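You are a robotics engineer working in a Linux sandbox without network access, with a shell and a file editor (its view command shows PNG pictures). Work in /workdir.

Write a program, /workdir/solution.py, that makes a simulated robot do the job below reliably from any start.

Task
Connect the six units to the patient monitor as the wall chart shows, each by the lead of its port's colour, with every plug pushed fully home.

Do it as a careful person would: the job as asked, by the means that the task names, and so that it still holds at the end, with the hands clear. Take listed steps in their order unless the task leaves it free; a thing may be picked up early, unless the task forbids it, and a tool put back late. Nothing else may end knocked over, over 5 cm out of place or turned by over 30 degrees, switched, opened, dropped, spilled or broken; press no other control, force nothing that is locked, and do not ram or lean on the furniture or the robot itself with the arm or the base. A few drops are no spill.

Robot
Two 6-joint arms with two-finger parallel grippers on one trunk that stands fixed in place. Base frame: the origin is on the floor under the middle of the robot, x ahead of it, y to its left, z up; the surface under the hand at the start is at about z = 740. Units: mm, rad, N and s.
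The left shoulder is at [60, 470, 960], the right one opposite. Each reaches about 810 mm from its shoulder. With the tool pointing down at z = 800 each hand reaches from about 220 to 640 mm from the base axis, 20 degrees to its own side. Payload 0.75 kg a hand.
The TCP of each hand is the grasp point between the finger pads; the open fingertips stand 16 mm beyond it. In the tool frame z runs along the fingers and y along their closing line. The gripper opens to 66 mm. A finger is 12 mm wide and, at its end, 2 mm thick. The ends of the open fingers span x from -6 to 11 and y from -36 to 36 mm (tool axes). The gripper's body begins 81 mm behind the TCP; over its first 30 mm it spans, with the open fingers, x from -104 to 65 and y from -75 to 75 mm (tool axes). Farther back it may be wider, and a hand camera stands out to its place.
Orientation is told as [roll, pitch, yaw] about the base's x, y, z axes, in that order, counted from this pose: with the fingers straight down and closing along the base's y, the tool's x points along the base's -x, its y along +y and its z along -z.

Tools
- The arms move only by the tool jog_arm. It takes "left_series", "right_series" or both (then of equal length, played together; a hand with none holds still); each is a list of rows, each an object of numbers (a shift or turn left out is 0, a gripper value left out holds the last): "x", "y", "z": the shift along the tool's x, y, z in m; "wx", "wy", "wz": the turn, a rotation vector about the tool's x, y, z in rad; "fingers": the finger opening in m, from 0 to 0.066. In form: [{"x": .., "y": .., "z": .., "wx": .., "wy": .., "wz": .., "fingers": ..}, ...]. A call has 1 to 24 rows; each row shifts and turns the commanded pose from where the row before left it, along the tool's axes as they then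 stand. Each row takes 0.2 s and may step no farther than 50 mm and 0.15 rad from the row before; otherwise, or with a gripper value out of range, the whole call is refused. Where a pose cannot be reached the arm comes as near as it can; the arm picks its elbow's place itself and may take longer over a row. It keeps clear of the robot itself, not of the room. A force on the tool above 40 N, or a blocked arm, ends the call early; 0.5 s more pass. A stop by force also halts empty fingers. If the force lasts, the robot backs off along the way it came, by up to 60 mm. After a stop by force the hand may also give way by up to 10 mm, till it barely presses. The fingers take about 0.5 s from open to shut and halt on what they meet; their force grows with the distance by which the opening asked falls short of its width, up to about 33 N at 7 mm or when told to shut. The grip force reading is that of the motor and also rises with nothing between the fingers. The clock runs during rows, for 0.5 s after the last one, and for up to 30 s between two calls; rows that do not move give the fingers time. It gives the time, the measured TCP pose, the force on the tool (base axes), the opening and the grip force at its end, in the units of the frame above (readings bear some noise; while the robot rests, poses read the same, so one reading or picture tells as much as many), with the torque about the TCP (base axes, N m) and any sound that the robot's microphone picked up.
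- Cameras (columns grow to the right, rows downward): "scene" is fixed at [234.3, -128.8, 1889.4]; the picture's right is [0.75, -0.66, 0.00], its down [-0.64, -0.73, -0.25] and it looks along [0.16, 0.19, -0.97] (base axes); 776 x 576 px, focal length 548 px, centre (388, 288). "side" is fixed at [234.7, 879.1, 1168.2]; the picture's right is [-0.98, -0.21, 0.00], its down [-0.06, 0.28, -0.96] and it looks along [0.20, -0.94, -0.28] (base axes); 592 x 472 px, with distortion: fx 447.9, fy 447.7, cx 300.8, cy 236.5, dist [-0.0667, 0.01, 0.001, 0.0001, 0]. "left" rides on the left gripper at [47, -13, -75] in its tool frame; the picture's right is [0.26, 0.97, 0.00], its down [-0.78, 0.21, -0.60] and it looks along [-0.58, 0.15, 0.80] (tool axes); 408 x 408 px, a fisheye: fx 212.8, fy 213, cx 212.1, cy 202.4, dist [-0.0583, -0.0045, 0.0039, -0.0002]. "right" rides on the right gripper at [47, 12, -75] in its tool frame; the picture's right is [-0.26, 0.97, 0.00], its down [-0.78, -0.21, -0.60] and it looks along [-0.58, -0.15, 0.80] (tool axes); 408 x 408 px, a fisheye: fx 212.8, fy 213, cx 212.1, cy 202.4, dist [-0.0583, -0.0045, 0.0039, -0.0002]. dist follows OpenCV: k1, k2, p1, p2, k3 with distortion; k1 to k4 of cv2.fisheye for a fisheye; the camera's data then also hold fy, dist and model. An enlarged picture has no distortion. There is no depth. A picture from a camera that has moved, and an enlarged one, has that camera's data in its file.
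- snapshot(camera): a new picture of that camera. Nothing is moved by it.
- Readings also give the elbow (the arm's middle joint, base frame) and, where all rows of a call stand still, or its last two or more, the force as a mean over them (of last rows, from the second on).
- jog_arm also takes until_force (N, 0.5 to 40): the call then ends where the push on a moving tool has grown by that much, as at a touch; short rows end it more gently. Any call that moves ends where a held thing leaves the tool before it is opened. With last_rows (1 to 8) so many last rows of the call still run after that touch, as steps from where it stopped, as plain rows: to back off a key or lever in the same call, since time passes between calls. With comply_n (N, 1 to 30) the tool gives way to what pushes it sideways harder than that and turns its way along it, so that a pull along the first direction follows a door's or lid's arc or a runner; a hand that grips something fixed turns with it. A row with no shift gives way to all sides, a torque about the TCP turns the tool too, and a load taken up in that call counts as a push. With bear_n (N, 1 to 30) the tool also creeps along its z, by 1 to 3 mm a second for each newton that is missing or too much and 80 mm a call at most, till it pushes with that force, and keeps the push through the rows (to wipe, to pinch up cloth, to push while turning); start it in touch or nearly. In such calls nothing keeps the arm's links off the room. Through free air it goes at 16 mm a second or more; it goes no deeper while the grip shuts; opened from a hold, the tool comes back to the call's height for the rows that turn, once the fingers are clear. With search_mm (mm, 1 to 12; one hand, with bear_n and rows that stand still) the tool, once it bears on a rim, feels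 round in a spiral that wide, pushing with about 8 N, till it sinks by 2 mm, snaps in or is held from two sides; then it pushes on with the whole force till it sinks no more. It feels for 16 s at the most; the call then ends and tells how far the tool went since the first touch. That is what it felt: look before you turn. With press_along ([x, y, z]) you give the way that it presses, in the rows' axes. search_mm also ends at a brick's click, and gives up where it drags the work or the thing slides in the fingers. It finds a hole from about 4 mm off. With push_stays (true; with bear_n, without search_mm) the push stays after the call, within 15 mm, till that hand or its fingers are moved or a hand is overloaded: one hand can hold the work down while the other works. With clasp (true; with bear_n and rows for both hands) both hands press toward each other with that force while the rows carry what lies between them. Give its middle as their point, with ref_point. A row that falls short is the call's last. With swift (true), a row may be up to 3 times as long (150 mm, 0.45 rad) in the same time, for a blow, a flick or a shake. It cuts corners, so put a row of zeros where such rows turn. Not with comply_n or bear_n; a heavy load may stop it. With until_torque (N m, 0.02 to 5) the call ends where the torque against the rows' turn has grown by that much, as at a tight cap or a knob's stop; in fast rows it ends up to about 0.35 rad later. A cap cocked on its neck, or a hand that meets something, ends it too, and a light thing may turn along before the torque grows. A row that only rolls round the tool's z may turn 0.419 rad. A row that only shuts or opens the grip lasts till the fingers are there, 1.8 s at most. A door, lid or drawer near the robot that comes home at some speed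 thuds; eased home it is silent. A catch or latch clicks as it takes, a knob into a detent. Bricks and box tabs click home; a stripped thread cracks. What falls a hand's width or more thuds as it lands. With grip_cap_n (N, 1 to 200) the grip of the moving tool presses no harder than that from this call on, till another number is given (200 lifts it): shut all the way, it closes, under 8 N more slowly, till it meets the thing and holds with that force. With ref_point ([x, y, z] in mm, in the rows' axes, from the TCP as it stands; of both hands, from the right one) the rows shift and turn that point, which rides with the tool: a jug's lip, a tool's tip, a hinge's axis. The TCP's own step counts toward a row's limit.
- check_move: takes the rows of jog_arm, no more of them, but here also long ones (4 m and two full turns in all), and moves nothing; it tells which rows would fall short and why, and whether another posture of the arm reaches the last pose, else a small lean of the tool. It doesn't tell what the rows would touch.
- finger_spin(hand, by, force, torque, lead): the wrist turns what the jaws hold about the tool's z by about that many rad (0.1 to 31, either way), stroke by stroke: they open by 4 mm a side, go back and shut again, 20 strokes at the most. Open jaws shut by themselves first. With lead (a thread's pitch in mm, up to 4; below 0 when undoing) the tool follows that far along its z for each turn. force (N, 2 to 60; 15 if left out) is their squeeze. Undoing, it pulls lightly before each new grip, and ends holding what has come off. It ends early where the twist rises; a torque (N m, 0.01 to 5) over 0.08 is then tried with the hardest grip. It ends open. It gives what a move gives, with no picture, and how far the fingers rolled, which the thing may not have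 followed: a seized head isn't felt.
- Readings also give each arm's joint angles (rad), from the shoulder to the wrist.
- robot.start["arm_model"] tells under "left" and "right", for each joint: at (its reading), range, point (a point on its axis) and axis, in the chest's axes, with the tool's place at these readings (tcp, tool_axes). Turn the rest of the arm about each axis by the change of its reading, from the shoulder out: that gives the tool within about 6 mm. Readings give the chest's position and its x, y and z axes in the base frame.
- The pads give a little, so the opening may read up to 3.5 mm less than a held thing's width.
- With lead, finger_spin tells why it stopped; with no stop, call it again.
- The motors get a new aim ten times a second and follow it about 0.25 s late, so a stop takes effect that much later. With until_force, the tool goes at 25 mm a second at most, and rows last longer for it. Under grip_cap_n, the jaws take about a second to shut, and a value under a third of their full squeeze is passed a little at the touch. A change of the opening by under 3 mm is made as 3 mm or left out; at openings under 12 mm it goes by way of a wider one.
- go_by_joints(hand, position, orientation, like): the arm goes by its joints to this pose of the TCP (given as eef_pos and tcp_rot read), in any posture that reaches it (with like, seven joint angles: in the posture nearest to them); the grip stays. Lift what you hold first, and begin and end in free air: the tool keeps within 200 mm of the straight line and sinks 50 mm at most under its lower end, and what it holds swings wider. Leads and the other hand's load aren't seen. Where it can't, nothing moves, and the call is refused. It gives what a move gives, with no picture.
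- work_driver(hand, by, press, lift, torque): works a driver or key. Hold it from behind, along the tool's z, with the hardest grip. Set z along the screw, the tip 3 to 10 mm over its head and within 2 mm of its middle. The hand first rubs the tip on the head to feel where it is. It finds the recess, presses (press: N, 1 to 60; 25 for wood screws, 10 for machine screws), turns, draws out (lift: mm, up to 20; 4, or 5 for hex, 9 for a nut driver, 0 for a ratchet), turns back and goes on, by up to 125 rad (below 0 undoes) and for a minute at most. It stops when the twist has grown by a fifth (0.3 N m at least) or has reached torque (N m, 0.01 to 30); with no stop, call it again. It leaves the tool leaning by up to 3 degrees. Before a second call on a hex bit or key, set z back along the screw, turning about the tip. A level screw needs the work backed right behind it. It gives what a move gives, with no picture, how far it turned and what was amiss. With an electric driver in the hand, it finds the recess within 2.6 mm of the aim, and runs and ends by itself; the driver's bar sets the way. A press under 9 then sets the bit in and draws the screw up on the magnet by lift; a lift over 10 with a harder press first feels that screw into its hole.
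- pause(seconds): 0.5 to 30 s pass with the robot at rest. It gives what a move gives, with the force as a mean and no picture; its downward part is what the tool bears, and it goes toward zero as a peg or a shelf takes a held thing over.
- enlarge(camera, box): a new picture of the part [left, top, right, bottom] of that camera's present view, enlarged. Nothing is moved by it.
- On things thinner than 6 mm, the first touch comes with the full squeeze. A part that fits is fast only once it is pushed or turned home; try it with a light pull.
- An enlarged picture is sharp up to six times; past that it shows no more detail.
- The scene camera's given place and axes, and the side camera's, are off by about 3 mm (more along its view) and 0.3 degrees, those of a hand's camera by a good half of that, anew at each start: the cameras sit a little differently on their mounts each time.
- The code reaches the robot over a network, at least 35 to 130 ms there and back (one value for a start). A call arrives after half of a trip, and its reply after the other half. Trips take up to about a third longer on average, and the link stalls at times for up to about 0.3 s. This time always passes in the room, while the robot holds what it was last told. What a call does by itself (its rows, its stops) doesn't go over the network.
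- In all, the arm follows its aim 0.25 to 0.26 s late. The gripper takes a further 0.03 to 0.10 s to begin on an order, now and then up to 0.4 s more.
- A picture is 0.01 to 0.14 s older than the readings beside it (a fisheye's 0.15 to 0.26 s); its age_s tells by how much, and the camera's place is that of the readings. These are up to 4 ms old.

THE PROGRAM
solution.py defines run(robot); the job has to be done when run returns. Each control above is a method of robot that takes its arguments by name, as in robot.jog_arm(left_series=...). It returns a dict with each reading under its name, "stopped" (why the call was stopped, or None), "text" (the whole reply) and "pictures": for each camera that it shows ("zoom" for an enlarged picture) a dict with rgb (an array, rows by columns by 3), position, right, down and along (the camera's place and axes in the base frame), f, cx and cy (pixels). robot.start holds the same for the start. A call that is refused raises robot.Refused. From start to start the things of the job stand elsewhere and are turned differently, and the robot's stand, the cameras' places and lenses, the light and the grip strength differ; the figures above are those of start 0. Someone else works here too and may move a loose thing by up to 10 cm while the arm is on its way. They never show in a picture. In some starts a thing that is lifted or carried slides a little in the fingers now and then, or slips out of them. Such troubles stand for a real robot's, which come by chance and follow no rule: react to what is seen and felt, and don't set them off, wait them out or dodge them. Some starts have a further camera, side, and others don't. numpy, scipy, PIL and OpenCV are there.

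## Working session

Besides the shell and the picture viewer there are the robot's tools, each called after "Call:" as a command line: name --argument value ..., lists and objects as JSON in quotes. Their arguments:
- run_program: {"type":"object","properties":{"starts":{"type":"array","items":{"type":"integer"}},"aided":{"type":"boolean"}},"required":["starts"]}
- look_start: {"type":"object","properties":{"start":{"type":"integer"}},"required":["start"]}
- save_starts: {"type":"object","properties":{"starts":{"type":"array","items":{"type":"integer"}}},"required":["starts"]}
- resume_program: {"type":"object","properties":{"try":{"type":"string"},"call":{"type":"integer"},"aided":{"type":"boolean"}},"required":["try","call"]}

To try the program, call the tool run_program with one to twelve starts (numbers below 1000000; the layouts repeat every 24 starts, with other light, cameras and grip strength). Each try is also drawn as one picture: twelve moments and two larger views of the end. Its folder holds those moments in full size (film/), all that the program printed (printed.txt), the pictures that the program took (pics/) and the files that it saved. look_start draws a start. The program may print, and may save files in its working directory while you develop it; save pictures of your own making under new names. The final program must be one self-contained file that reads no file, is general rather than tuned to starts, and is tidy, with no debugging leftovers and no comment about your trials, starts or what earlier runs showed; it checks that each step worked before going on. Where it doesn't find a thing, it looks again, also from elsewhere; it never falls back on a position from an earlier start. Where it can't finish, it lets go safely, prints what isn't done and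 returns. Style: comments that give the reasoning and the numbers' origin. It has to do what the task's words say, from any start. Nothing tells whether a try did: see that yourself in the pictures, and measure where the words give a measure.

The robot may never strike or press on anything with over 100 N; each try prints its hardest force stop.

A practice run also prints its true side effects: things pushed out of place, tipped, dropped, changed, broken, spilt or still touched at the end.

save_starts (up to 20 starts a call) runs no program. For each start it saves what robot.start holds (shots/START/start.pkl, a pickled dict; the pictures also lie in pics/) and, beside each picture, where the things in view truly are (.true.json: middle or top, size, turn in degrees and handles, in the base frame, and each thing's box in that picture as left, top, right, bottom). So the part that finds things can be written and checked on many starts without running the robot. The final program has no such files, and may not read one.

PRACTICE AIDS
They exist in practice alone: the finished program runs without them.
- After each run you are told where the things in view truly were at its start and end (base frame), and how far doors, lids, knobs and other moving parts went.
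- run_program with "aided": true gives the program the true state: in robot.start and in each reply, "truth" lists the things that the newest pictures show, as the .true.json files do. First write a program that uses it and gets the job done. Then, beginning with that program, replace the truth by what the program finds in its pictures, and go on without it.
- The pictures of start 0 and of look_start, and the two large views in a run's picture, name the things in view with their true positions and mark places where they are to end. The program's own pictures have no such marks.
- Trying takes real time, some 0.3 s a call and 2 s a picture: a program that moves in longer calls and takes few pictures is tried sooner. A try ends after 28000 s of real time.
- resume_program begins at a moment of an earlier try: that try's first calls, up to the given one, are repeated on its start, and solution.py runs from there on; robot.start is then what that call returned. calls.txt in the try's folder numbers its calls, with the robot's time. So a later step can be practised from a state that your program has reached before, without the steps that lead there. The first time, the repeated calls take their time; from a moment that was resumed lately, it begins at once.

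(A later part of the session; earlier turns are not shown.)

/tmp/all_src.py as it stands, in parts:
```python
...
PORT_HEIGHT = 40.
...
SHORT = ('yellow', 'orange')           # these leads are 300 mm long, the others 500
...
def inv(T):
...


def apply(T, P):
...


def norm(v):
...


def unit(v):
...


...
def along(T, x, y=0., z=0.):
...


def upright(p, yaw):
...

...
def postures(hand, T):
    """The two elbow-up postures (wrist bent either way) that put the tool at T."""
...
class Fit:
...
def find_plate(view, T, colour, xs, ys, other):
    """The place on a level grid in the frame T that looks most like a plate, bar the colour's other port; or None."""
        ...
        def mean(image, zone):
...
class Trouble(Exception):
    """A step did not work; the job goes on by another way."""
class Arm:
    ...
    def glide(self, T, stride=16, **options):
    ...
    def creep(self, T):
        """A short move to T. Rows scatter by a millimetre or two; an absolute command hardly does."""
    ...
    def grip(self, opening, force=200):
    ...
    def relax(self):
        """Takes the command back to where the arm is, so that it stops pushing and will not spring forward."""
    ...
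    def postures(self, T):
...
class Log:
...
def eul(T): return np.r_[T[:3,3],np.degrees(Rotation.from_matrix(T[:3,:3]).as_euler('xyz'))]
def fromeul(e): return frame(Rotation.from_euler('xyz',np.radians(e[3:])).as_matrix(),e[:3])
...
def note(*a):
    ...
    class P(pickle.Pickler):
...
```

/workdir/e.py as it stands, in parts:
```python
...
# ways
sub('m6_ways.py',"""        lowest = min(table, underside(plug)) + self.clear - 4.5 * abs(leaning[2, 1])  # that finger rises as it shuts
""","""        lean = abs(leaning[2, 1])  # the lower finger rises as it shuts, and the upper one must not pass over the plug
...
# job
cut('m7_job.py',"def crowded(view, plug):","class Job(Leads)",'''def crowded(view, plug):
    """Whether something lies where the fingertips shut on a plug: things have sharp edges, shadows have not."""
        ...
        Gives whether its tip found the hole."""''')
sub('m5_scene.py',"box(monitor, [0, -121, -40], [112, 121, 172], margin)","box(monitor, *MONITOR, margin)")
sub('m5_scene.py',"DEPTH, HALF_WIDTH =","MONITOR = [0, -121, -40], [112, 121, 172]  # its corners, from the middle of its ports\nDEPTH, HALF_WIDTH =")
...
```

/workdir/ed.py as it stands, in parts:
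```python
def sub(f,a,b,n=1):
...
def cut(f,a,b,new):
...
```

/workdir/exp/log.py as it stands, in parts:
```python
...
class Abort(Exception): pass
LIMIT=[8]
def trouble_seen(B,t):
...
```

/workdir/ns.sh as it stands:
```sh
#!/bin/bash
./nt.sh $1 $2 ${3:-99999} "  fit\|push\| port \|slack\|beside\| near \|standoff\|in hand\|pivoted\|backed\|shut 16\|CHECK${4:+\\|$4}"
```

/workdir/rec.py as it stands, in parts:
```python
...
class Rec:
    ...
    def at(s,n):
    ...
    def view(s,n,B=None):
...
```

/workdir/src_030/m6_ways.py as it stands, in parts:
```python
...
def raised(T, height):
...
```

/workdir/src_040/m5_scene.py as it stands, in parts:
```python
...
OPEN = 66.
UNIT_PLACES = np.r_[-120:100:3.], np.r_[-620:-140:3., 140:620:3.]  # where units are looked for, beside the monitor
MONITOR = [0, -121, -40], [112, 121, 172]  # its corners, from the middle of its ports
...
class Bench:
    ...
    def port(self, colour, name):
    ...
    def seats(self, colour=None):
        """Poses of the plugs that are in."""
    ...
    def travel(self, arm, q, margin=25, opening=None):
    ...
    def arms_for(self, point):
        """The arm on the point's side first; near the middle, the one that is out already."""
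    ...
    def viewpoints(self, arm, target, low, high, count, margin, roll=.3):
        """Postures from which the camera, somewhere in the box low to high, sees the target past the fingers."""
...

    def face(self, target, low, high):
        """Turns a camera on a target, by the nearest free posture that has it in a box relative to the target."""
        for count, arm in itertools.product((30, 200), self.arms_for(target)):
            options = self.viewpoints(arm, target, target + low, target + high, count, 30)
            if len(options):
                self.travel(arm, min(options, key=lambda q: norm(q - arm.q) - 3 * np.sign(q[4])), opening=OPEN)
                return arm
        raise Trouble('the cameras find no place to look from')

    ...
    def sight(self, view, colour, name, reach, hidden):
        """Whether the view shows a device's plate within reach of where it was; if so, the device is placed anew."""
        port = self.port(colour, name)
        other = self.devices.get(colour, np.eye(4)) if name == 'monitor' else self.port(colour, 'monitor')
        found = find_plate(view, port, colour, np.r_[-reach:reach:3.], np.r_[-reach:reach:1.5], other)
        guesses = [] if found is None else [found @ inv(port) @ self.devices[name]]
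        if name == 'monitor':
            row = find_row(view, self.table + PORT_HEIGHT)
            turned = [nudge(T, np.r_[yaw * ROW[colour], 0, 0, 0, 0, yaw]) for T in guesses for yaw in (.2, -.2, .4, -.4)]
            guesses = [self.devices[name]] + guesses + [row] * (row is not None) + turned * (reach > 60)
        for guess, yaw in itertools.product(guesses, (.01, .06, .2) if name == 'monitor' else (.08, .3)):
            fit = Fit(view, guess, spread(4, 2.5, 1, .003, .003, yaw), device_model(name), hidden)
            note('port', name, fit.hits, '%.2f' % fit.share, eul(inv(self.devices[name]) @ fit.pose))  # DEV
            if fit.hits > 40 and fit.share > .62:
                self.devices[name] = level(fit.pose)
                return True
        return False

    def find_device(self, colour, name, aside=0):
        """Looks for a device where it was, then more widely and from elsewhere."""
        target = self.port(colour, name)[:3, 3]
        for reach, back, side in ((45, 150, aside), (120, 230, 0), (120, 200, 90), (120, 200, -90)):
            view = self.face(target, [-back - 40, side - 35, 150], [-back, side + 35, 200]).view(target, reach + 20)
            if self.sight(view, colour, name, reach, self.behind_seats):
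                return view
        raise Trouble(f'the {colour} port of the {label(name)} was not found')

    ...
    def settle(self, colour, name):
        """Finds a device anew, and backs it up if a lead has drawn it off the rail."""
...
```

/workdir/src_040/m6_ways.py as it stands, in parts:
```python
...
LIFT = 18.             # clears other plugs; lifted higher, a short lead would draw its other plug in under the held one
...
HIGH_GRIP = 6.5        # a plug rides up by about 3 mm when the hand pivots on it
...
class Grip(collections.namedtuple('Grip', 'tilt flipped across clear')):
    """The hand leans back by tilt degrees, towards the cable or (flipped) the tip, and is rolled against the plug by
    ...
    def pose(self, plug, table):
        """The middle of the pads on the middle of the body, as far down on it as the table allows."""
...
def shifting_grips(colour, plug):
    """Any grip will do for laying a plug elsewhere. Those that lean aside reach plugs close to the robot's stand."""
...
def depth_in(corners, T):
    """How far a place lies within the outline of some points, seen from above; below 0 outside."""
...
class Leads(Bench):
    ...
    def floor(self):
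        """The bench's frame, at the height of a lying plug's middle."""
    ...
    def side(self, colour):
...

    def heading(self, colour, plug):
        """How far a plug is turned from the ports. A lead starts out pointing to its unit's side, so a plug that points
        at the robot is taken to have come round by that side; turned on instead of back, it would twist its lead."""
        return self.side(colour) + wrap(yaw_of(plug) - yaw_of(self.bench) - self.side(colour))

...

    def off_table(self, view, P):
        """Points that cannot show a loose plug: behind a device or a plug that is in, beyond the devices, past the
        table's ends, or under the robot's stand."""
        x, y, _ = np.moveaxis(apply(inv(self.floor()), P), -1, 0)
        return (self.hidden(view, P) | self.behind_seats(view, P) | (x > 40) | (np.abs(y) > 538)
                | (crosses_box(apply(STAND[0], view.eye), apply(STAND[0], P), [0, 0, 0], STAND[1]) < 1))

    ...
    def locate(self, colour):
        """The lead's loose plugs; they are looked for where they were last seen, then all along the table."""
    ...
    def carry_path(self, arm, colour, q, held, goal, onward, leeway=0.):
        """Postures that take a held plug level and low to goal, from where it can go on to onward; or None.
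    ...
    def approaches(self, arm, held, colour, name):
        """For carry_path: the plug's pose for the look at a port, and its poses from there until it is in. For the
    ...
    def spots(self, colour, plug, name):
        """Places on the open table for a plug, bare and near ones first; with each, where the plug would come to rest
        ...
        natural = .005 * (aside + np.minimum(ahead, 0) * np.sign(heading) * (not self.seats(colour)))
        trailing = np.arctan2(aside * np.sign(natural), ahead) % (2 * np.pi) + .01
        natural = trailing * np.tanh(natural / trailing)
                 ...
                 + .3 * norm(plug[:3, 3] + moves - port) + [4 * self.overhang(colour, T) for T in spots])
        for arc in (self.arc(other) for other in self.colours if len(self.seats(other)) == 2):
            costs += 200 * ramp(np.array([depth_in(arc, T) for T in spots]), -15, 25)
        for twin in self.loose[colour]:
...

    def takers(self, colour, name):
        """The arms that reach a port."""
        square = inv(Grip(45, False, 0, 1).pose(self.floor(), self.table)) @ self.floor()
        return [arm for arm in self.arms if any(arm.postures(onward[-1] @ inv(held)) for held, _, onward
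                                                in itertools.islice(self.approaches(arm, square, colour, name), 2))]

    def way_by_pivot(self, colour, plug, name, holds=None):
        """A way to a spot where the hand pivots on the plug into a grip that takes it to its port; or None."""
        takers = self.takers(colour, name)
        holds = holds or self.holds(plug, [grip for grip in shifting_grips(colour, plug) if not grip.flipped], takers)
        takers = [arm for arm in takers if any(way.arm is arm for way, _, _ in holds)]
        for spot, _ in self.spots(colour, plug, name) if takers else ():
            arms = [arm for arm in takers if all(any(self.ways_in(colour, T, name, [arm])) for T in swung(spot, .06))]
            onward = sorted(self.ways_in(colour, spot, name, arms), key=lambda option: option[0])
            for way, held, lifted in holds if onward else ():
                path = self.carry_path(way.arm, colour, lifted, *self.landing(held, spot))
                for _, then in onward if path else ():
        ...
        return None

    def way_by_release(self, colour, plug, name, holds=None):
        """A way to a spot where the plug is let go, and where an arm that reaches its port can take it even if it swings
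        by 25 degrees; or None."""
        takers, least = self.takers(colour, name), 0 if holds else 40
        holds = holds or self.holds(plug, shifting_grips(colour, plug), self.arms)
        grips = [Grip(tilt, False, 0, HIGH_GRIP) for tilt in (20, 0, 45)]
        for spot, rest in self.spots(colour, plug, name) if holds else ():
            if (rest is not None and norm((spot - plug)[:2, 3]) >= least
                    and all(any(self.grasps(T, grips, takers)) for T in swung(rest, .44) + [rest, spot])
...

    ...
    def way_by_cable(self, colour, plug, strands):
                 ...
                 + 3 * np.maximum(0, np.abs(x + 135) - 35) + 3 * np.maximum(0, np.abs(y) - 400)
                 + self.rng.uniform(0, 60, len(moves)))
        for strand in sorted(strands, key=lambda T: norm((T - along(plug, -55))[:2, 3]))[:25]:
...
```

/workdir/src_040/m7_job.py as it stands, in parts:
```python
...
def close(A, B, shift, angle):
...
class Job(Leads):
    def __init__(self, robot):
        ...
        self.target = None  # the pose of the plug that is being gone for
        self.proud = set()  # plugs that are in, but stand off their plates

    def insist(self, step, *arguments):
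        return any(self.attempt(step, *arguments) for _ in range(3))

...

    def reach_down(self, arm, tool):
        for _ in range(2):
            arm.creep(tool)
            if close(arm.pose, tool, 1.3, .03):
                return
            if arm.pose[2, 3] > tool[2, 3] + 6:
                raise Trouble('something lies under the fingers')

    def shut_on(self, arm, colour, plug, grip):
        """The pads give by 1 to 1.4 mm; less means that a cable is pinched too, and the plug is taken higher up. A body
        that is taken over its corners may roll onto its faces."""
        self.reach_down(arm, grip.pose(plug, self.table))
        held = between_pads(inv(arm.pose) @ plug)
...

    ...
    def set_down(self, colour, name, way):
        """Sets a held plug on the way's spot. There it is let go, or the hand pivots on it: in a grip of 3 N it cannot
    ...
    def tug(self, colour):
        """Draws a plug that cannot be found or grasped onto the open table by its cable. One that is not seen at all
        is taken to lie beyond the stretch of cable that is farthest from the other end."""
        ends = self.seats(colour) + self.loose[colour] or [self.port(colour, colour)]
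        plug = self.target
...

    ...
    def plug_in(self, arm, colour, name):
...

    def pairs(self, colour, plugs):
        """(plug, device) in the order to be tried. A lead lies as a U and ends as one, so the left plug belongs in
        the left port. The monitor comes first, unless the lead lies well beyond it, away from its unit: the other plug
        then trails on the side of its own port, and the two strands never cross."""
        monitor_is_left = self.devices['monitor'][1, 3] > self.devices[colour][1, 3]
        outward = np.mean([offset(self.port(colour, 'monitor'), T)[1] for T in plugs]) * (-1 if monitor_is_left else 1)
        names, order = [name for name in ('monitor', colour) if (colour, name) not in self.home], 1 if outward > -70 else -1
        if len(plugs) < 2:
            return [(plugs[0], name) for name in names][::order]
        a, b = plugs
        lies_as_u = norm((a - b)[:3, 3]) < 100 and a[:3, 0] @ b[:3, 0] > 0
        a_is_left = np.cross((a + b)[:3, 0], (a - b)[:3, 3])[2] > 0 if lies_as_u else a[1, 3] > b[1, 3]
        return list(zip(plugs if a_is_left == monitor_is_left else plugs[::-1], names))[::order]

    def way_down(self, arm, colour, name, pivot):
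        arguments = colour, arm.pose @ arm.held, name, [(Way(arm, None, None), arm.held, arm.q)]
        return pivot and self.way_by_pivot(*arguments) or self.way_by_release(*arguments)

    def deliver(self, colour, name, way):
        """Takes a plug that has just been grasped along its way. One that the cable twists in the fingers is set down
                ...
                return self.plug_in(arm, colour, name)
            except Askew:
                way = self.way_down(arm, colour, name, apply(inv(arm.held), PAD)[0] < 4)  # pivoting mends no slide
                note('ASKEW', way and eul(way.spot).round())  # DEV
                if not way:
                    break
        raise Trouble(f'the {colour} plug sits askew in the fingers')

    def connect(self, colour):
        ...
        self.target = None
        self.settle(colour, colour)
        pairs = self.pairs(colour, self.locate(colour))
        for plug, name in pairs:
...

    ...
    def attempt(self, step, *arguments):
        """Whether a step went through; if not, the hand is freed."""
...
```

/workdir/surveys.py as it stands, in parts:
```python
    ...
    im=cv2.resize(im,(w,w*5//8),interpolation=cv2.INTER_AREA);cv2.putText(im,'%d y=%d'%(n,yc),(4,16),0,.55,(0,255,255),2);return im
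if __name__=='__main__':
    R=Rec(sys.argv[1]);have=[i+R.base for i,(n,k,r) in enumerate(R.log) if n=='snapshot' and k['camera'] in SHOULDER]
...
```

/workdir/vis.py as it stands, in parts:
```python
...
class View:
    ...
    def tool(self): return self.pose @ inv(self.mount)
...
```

View /workdir/v/a.png

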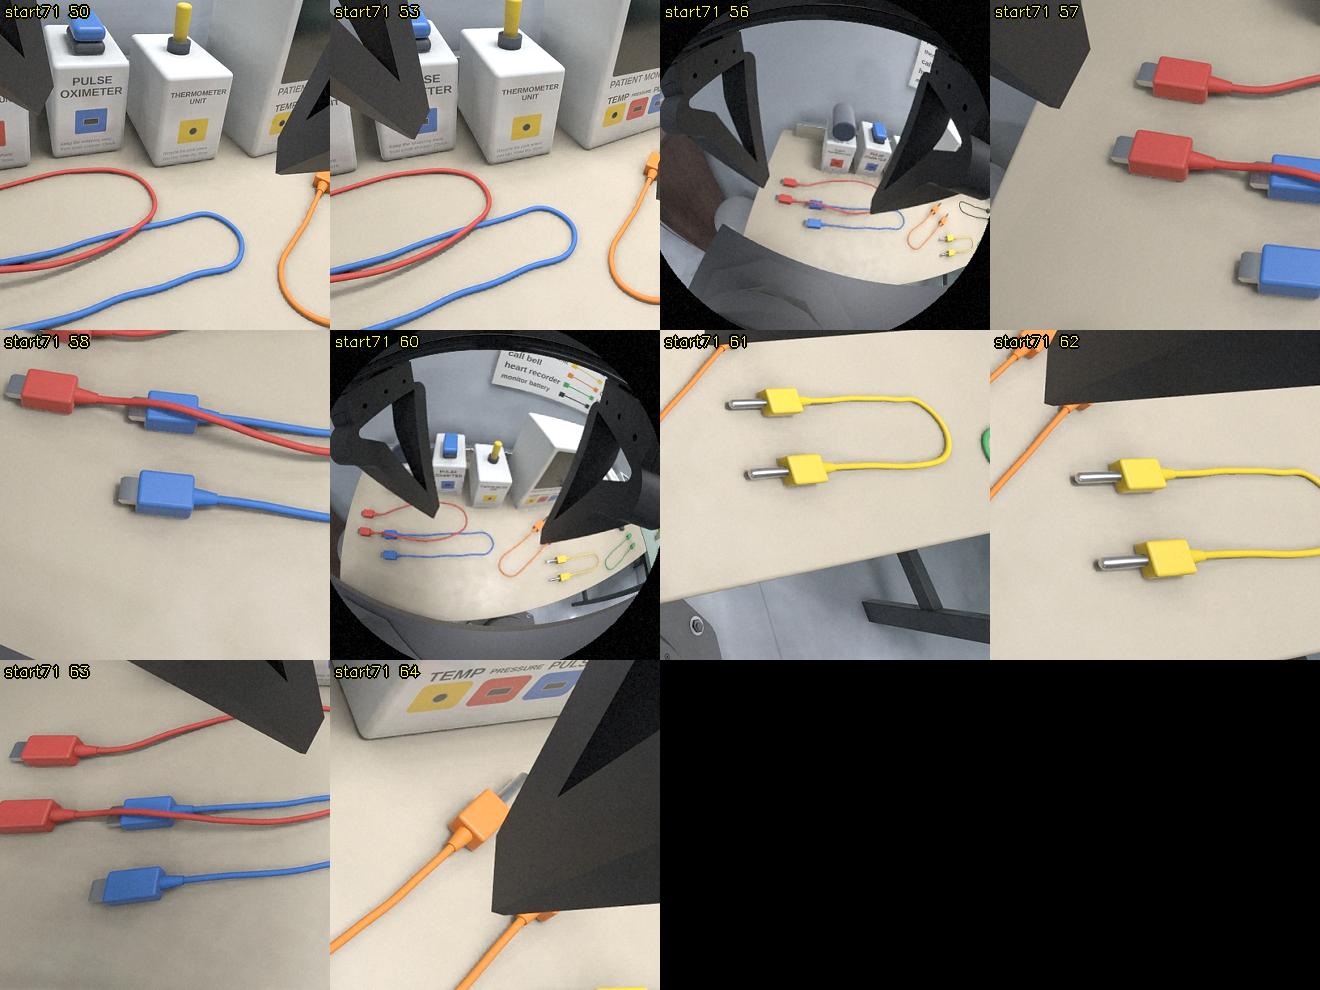

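```bash
cd /workdir && export OMP_NUM_THREADS=1; python3 - <<'E'
from ed import *
# face: steeper looks
cut('m5_scene.py','''    def face(''','''            if len(options):
                self.travel(arm, min''','''    def face(self, target, low, high):
        """Turns a camera on a target, by the nearest free posture that has it in a box relative to the target. What
        lies close before a shoulder can only be seen more steeply."""
        for nearer, count, arm in itertools.product((1, .7, .4), (30, 200), self.arms_for(target)):
            options = self.viewpoints(arm, target, *target + np.multiply([low, high], [nearer, 1, 1]), count, 30)
''')
sub('m5_scene.py','np.r_[-120:100:3.], np.r_[-620','np.r_[-130:140:3.], np.r_[-620')
cut('m5_scene.py','''        found = find_plate(view, port, colour''','''        if name == 'monitor':
            row = find_row''','''        guesses = []
        for yaw in (0, .6, -.6, 1.1, -1.1) if reach > 60 and name != 'monitor' else [0]:  # a lead can swing a unit round
            found = find_plate(view, port @ upright([0, 0, 0], yaw), colour, np.r_[-reach:reach:3.], np.r_[-reach:reach:1.5], other)
            guesses += [] if found is None else [found @ inv(port) @ self.devices[name]]
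''')
sub('m5_scene.py','((45, 150, aside), (120, 230, 0), (120, 200, 90), (120, 200, -90))','((45, 150, aside), (120, 230, 0), (150, 220, 120), (150, 220, -120))')

# takers
cut('m6_ways.py','''    def takers(''','''            arms = [arm for arm in takers if all''','''    def takers(self, colour, name):
        """The arms that can put a plug into a port."""
        square = inv(Grip(45, False, 0, 1).pose(self.floor(), self.table)) @ self.floor()
        return [arm for arm in self.arms if any(
            self.carry_path(arm, colour, q, held, goal, onward)
            for held, goal, onward in itertools.islice(self.approaches(arm, square, colour, name), 2)
            for q in arm.postures(goal @ inv(held)))]

    def way_by_pivot(self, colour, plug, name, holds=None, beyond=-np.inf):
        """A way to a spot where the hand pivots on the plug into a grip that takes it to its port; or None. The spot
        lies at least beyond mm out on the lead's side."""
        takers = self.takers(colour, name)
        holds = holds or self.holds(plug, [grip for grip in shifting_grips(colour, plug) if not grip.flipped], takers)
        takers = [arm for arm in takers if any(way.arm is arm for way, _, _ in holds)]
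        for spot in [T for T, _ in self.spots(colour, plug, name) if self.outward(colour, T) > beyond] if takers else ():
''')
cut('m6_ways.py','''        """A way to a spot where the plug is let go''','''        grips = [Grip(tilt, False, 0, HIGH_GRIP)''','''        """A way to a spot where the plug is let go, and where an arm that reaches its port can take it even if it swings
        by 25 degrees; or None. An arm that could grip it already, and yet found no way, is the last choice."""
        takers, least = self.takers(colour, name), 0
        if not holds:
            holds, least = self.holds(plug, shifting_grips(colour, plug), self.arms), 40
            takers = [arm for arm in takers if all(way.arm is not arm or way.grip.flipped for way, _, _ in holds)] or takers
''')
sub('m6_ways.py','''    def heading(self, colour, plug):''','''    def outward(self, colour, T):
        """How far a place lies from the monitor's middle, towards the side of a lead's unit."""
        return self.side(colour) * apply(inv(self.bench), T[:3, 3])[1]

    def heading(self, colour, plug):''')
sub('m6_ways.py','''    def off_table(self, view, P):''','''    def under_cables(self, P, width):
        """Whether points lie under the cable of a plug that is in: it stands out straight, in the air, for 110 mm."""
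        return np.any([np.zeros(P.shape[:-1])] + [(np.abs(apply(inv(along(T, -40)), P)) < [55, width, 99]).all(-1)
                                                  for T in self.seats()], 0)

    def off_table(self, view, P):''')
sub('m6_ways.py','''        for arc in (self.arc(other)''','''        costs += 300 * self.under_cables(plug[:3, 3] + moves, 25)
        for arc in (self.arc(other)''')
sub('m6_ways.py','''                 + self.rng.uniform(0, 60, len(moves)))''','''                 + 300 * self.under_cables(plug[:3, 3] + moves, 30) + self.rng.uniform(0, 60, len(moves)))''')

# job
cut('m7_job.py','''    def reach_down(''','''    def shut_on(''','''    def reach_down(self, arm, tool):
        """Friction can take the hand 5 mm astray, so that a finger lands on the plug; it is then set down anew."""
        for _ in range(3):
            arm.creep(tool)
            short = arm.pose[2, 3] - tool[2, 3]
            if short < 5.5:
                return close(arm.pose, tool, 1.3, .03) or arm.creep(tool)
            arm.relax()
            arm.creep(raised(tool, short + 4))
        raise Trouble('something lies under the fingers')

''')
sub('m7_job.py','''        self.proud = set()  # plugs that are in, but stand off their plates
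''','''        self.proud = set()  # plugs that are in, but stand off their plates
        self.strayed = {}   # for each lead, whether it lay far from its own side when its turn came
        self.tugs = collections.Counter()
''')
sub('m7_job.py','''        ends = self.seats(colour) + self.loose[colour] or''','''        self.tugs[colour] += 1
        ends = self.seats(colour) + self.loose[colour] or''')
cut('m7_job.py','''    def pairs(''','''    def way_down(''','''    def pairs(self, colour, plugs):
        """(plug, device) in the order to be tried. A lead lies as a U and ends as one, so the left plug belongs in
        the left port. The monitor comes first, unless the lead has strayed: either way the other plug then trails on
        the side of its own port, and the two strands never cross. A long lead keeps to that order even with the wrong
        plug, or its other plug would end up under its own cable."""
        outward = np.mean([self.outward(colour, T) for T in plugs])
        strayed = self.strayed.setdefault(colour, outward < (20 if colour in SHORT else 190))
        names = [name for name in ('monitor', colour)[::-1 if strayed else 1] if (colour, name) not in self.home]
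        if len(plugs) == 2:
            a, b = plugs
            lies_as_u = norm((a - b)[:3, 3]) < 100 and a[:3, 0] @ b[:3, 0] > 0
            a_is_left = np.cross((a + b)[:3, 0], (a - b)[:3, 3])[2] > 0 if lies_as_u else a[1, 3] > b[1, 3]
            plugs = [a, b] if a_is_left == (self.devices[names[0]][1, 3] > self.devices[names[1]][1, 3]) else [b, a]
        return list(zip(2 * plugs, names) if colour in SHORT else zip(plugs, 2 * names[:1]))

''')
cut('m7_job.py','''        self.settle(colour, colour)
        pairs =''','''                if not way:
                    break
                note('WAY\'''','''        self.settle(colour, colour)
        pairs = self.pairs(colour, self.locate(colour))
        self.target = pairs[0][0]
        if self.under_cables(self.target[:3, 3], 15) and self.tugs[colour] < 2:  # the hand would lift that cable too
            return self.tug(colour)
        # A long lead that has strayed was dragged by its loop, and may still be hooked round another. Taking one plug
        # 440 mm out draws the other through.
        hooked = self.strayed[colour] and colour not in SHORT and not self.seats(colour)
        for plug, name in pairs:
            self.task = colour, name
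            for _ in range(3):
                self.target = plug
                way = hooked and self.way_by_pivot(colour, plug, name, beyond=440) or self.way(colour, plug, name)
''')
E
./ns.sh 040_start70 560 760 | grep "WAY\|ROUND\|HOME" | cut -c1-130;  ./ns.sh 040_start57 100 460 | grep "WAY\|ROUND\|HOME\|TROU\|ORDER" | cut -c1-130; cat sv.py
```

```text
560 HOME black monitor [9.6 0.6 0.6] roll 0
571 WAY black black [455 -193 750 -1 1 -45] right [35 0 0 1] 
595 HOME black black [11.9 0.3 -0.3] roll 0
604 ROUND blue monitor [362 542 749 3 -2 104] left [0 0 -12 6] [362 542 84] pivot
636 HOME blue monitor [9.3 0.8 0.8] roll 0
644 WAY blue blue [329 473 749 3 -2 92] left [45 0 0 1] 
667 HOME blue blue [17.9 0.9 0.4] roll 0
681 WAY red monitor [389 287 748 -0 1 131] left [45 0 0 1] 
705 HOME red monitor [9.9 0.5 0.4] roll 0
713 ROUND red red [344 279 750 -7 -29 122] left [20 0 0 6] [295 359 122] pivot
716 WAY red red [343 280 749 -0 -2 118] left [45 0 0 1] 
740 HOME red red [16.8 0.3 -0.3] roll 0
155 ORDER ('orange', 'yellow', 'blue', 'red', 'black', 'green')
162 ROUND orange orange [420 -16 748 -3 -1 -65] right [0 0 0 6] [396 -51 -65] pivot
209 HOME orange orange [35.9 0.7 1.2] roll 0
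217 ROUND orange monitor [438 -22 748 -6 7 54] right [20 0 0 6] [444 -52 34] pivot
254 HOME orange monitor [30.4 0.6 0.5] roll 0
269 WAY yellow monitor [321 -2 747 -2 -1 106] right [45 0 0 1] 
303 HOME yellow monitor [31.5 1.1 0.6] roll 0
312 ROUND yellow yellow [276 -1 743 1 1 100] left [20 0 0 6] [337 41 80] pivot
347 HOME yellow yellow [30 2.9 -0] roll 0
355 ROUND blue monitor [501 -27 748 -5 0 45] right [30 0 -20 6] [454 -36 25] pivot
386 HOME blue monitor [9.6 0.4 0.2] roll 0
395 ROUND blue blue [434 43 747 1 0 59] left [30 0 -12 6] [405 190 79] pivot
402 TROUBLE the fingers shut on 2 mm, not on the blue plug alone
422 ROUND blue blue [452 39 747 -0 -2 55] left [30 0 -12 6] [394 180 95] pivot
435 TROUBLE the left arm was stopped: stopped in row 6 (left hand): the force on the tool passed its limit at 43 N (the readings a
459 TROUBLE the left arm was stopped: stopped in row 12 (left hand): the force on the tool passed its limit at 45 N (the readings 
"""sv.py cols width RUN:[calls] ...: surveys as plans centred on given y (call or (call,y))"""
from rec import *
def plan_of(R,n,yc,w,half=250):
    v=R.view(n)
    if yc is None: yc=v.on_level(v.c[None],745)[0,1]
    y,x=np.meshgrid(np.arange(yc+half,yc-half,-1.),np.arange(580,170,-1.));uv=v.project(np.stack([x,y,745+0*x],-1))
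    im=(255*np.clip(v.sample(uv,v.rgb)[:,:,::-1]*v.inside(uv)[...,None]/235,0,1)**.8).astype(np.uint8)
    im=cv2.resize(im,(w,w*410//(2*half)),interpolation=cv2.INTER_AREA);cv2.putText(im,'%s %d y=%d'%(R.dir[-7:],n,yc),(4,14),0,.45,(0,255,255),1);return im
ims=[]
for a in sys.argv[3:]:
    run,cs=a.split(':');R=Rec(run);have=[i+R.base for i,(n,k,r) in enumerate(R.log) if n=='snapshot' and k['camera'] in SHOULDER]
    for c in eval(cs):
        c,y=c if isinstance(c,tuple) else (c,None)
        ims.append(plan_of(R,max(h for h in have if h<=c),y,int(sys.argv[2])))
mont(ims,int(sys.argv[1]),'v/a.png')
```

```bash
cd /workdir && export OMP_NUM_THREADS=1; python3 - <<'E'
from ed import *
sub('m7_job.py','''        self.settle(colour, colour)
        pairs =''','''        if not self.attempt(self.settle, colour, colour) and (colour, colour) not in self.home:
            raise Trouble(f'the {colour} unit is not ready for its plug')
        pairs =''')
E
cat > t43.py <<'E'
from rec import *
import time
def show(B,w):
    F=inv(B.floor());return w and (w.arm.hand,np.round(w.grip).astype(int).tolist(),'' if w.spot is None else eul(F@w.spot)[[0,1,5]].round().astype(int).tolist(),'pivot' if w.then else '' if w.spot is None else 'RELEASE')
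def load(run,n,c):
    R=Rec(run);B=R.at(n);B.strayed=getattr(B,'strayed',{});B.tugs=getattr(B,'tugs',collections.Counter())
    s=max(i for i,(m,k,r) in enumerate(R.log[:n+1]) if m=='snapshot');B.survey=R.view(s,R.at(s))
    L=[l.replace('[',' ').replace(']',' ').replace(',',' ').split() for l in R.notes];n0=max(k for k in R.states if k<=n)
    fs=sorted([m for m in L if m[1]=='fit' and m[2]==c and n0<=int(m[0])<=n],key=lambda m:-float(m[4]))
    P=[]
    for m in fs:
        T=fromeul(np.array(m[5:11],float))
        if len(P)<2-len(B.seats(c)) and all(norm((T-U)[:2,3])>15 for U in P): P.append(T)
    B.loose[c]=P;return R,B
if __name__=='__main__':
  for run,n,c in eval(sys.argv[1]):
    R,B=load(run,n,c);F=inv(B.floor());pairs=B.pairs(c,B.loose[c])
    hooked=B.strayed[c] and c not in SHORT and not B.seats(c);print(run,n,c,'hooked',hooked)
    for plug,name in pairs:
        t=time.time();w=hooked and B.way_by_pivot(c,plug,name,beyond=440) or B.way(c,plug,name)
        print('  ',name,eul(F@plug)[[0,1,5]].round(),'under' if B.under_cables(plug[:3,3],15) else '',[a.hand for a in B.takers(c,name)],*(show(B,w) or ['NONE']),'%.0fs'%(time.time()-t),flush=True)
E
python3 t43.py "[('040_start57',355,'blue'),('040_start70',681,'red'),('040_start63',430,'black'),('040_start63',477,'black'),('040_start71',450,'black'),('040_start71',772,'black'),('040_start65',601,'blue')]";./ns.sh 040_start65 511 625 | grep "WAY\|ROUND\|HOME\|TROU\|ORDER" | cut -c1-130; python3 sv.py 3 440 "040_start57:[(355,0)]" "040_start70:[(681,150)]" "040_start65:[(530,250)]"
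```

```text
040_start57 355 blue hooked True
   blue [-70. 109.  61.]  ['left'] left [20, 0, 0, 6] [-160, 469, 101] pivot 2s
   blue [-22.   9.  34.]  ['left'] right [30, 0, -12, 6] [-190, 129, 74] RELEASE 2s
040_start70 681 red hooked True
   red [-168.  124.  103.]  ['left'] left [20, 0, 0, 6] [-168, 454, 103] pivot 2s
   red [-121.  125.  118.]  ['left'] left [45, 0, 0, 6] [-61, 455, 58] pivot 2s
040_start63 430 black hooked False
   monitor [ -72. -398.  -69.]  ['left'] right [45, 0, 0, 6] [-162, -8, 51] RELEASE 2s
   monitor [-114. -413.  -70.]  ['left'] right [20, 0, 0, 6] [-174, -23, 50] RELEASE 1s
040_start63 477 black hooked False
   monitor [ -86. -310.  -56.]  ['left'] right [20, 0, 0, 6] [-146, -10, 44] RELEASE 1s
   monitor [-119. -342.  -69.]  ['left'] right [20, 0, 0, 6] [-209, -132, -29] RELEASE 2s
040_start71 450 black hooked False
   monitor [-164. -351. -107.]  ['left'] right [20, 0, 53, 6] [-164, -171, -67] RELEASE 2s
   monitor [ -72. -423.  -87.]  ['left'] right [30, 0, 12, 6] [-102, -33, 13] RELEASE 2s
040_start71 772 black hooked False
   monitor [ -76. -303.  -80.]  ['left'] right [-25, 1, 0, 6] [-166, -183, -80] RELEASE 2s
   monitor [-137. -318.  -94.]  ['left'] right [20, 0, 0, 6] [-167, -198, -54] RELEASE 2s
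040_start65 601 blue hooked False
   monitor [-66. 290.  16.] under ['right'] left [20, 0, 0, 6] [-126, 50, -44] RELEASE 1s
511 HOME yellow monitor [29.1 1.2 0.2] roll 0
519 WAY blue blue [471 161 744 2 0 74] left [25 0 0 1] 
543 HOME blue blue [10.7 0.3 -0.1] roll 0
551 TROUBLE the blue plug lies out of reach
559 TROUBLE the blue plug lies out of reach
601 ROUND blue monitor [490 180 743 1 1 11] left [20 0 0 6] [407 -53 -49] 
```

View /workdir/v/a.png

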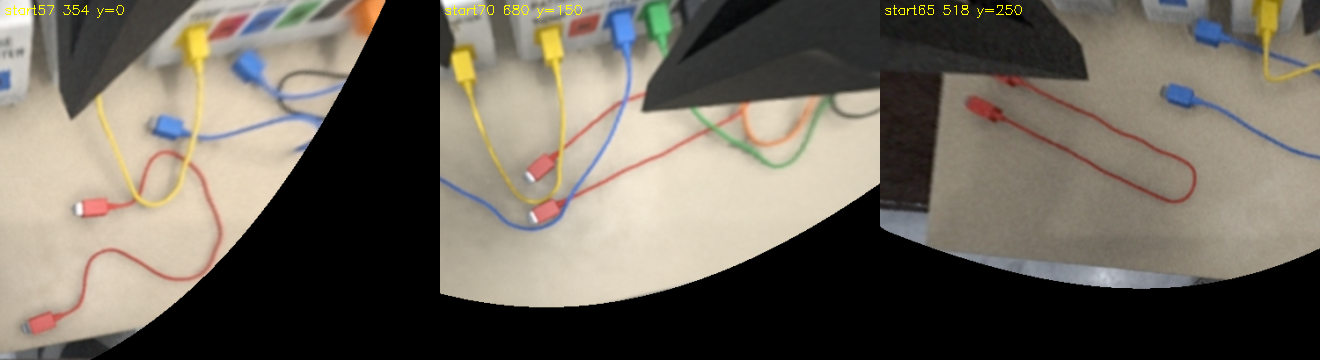

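```bash
cd /workdir && export OMP_NUM_THREADS=1; python3 - <<'E'
from ed import *
cut('m7_job.py','''    def deliver(''','''            except Askew:''','''    def lift(self, arm, colour, name, spot=None):
        """Lifts a plug over the cables that hang from the ports; less, if none is in its way and it is either bound
        for a spot on the table or the first of a short lead."""
        line = np.linspace(arm.pose, self.port(colour, name) if spot is None else spot, 30)
        crosses = any(depth_in(arc, T) > -10 for arc in self.arcs() for T in line)
        low = spot is not None or colour in SHORT and not self.seats(colour)
        arm.glide(raised(arm.pose, LIFT if low and not crosses else PORT_HEIGHT + 5))

    def deliver(self, colour, name, way):
        """Takes a plug that has just been grasped along its way. One that the cable twists in the fingers is set down
        and gripped anew."""
        arm = way.arm
        self.lift(arm, colour, name, way.spot)
        for _ in range(3):
            try:
                if way.spot is not None:
                    self.set_down(colour, name, way)
                    if not way.then:
                        return
                    self.lift(arm, colour, name)
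                return self.plug_in(arm, colour, name)
''')
sub('m6_ways.py','''    def under_cables(''','''    def arcs(self):
        return [self.arc(colour) for colour in self.colours if len(self.seats(colour)) == 2]

    def under_cables(''')
sub('m6_ways.py','for arc in (self.arc(other) for other in self.colours if len(self.seats(other)) == 2):','for arc in self.arcs():')
E
sed -i 's/LIMIT=\[8\]/LIMIT=[12]/' exp/log.py; cp -r src src_041; python3 build.py common e11
```

```text
2347 lines
```

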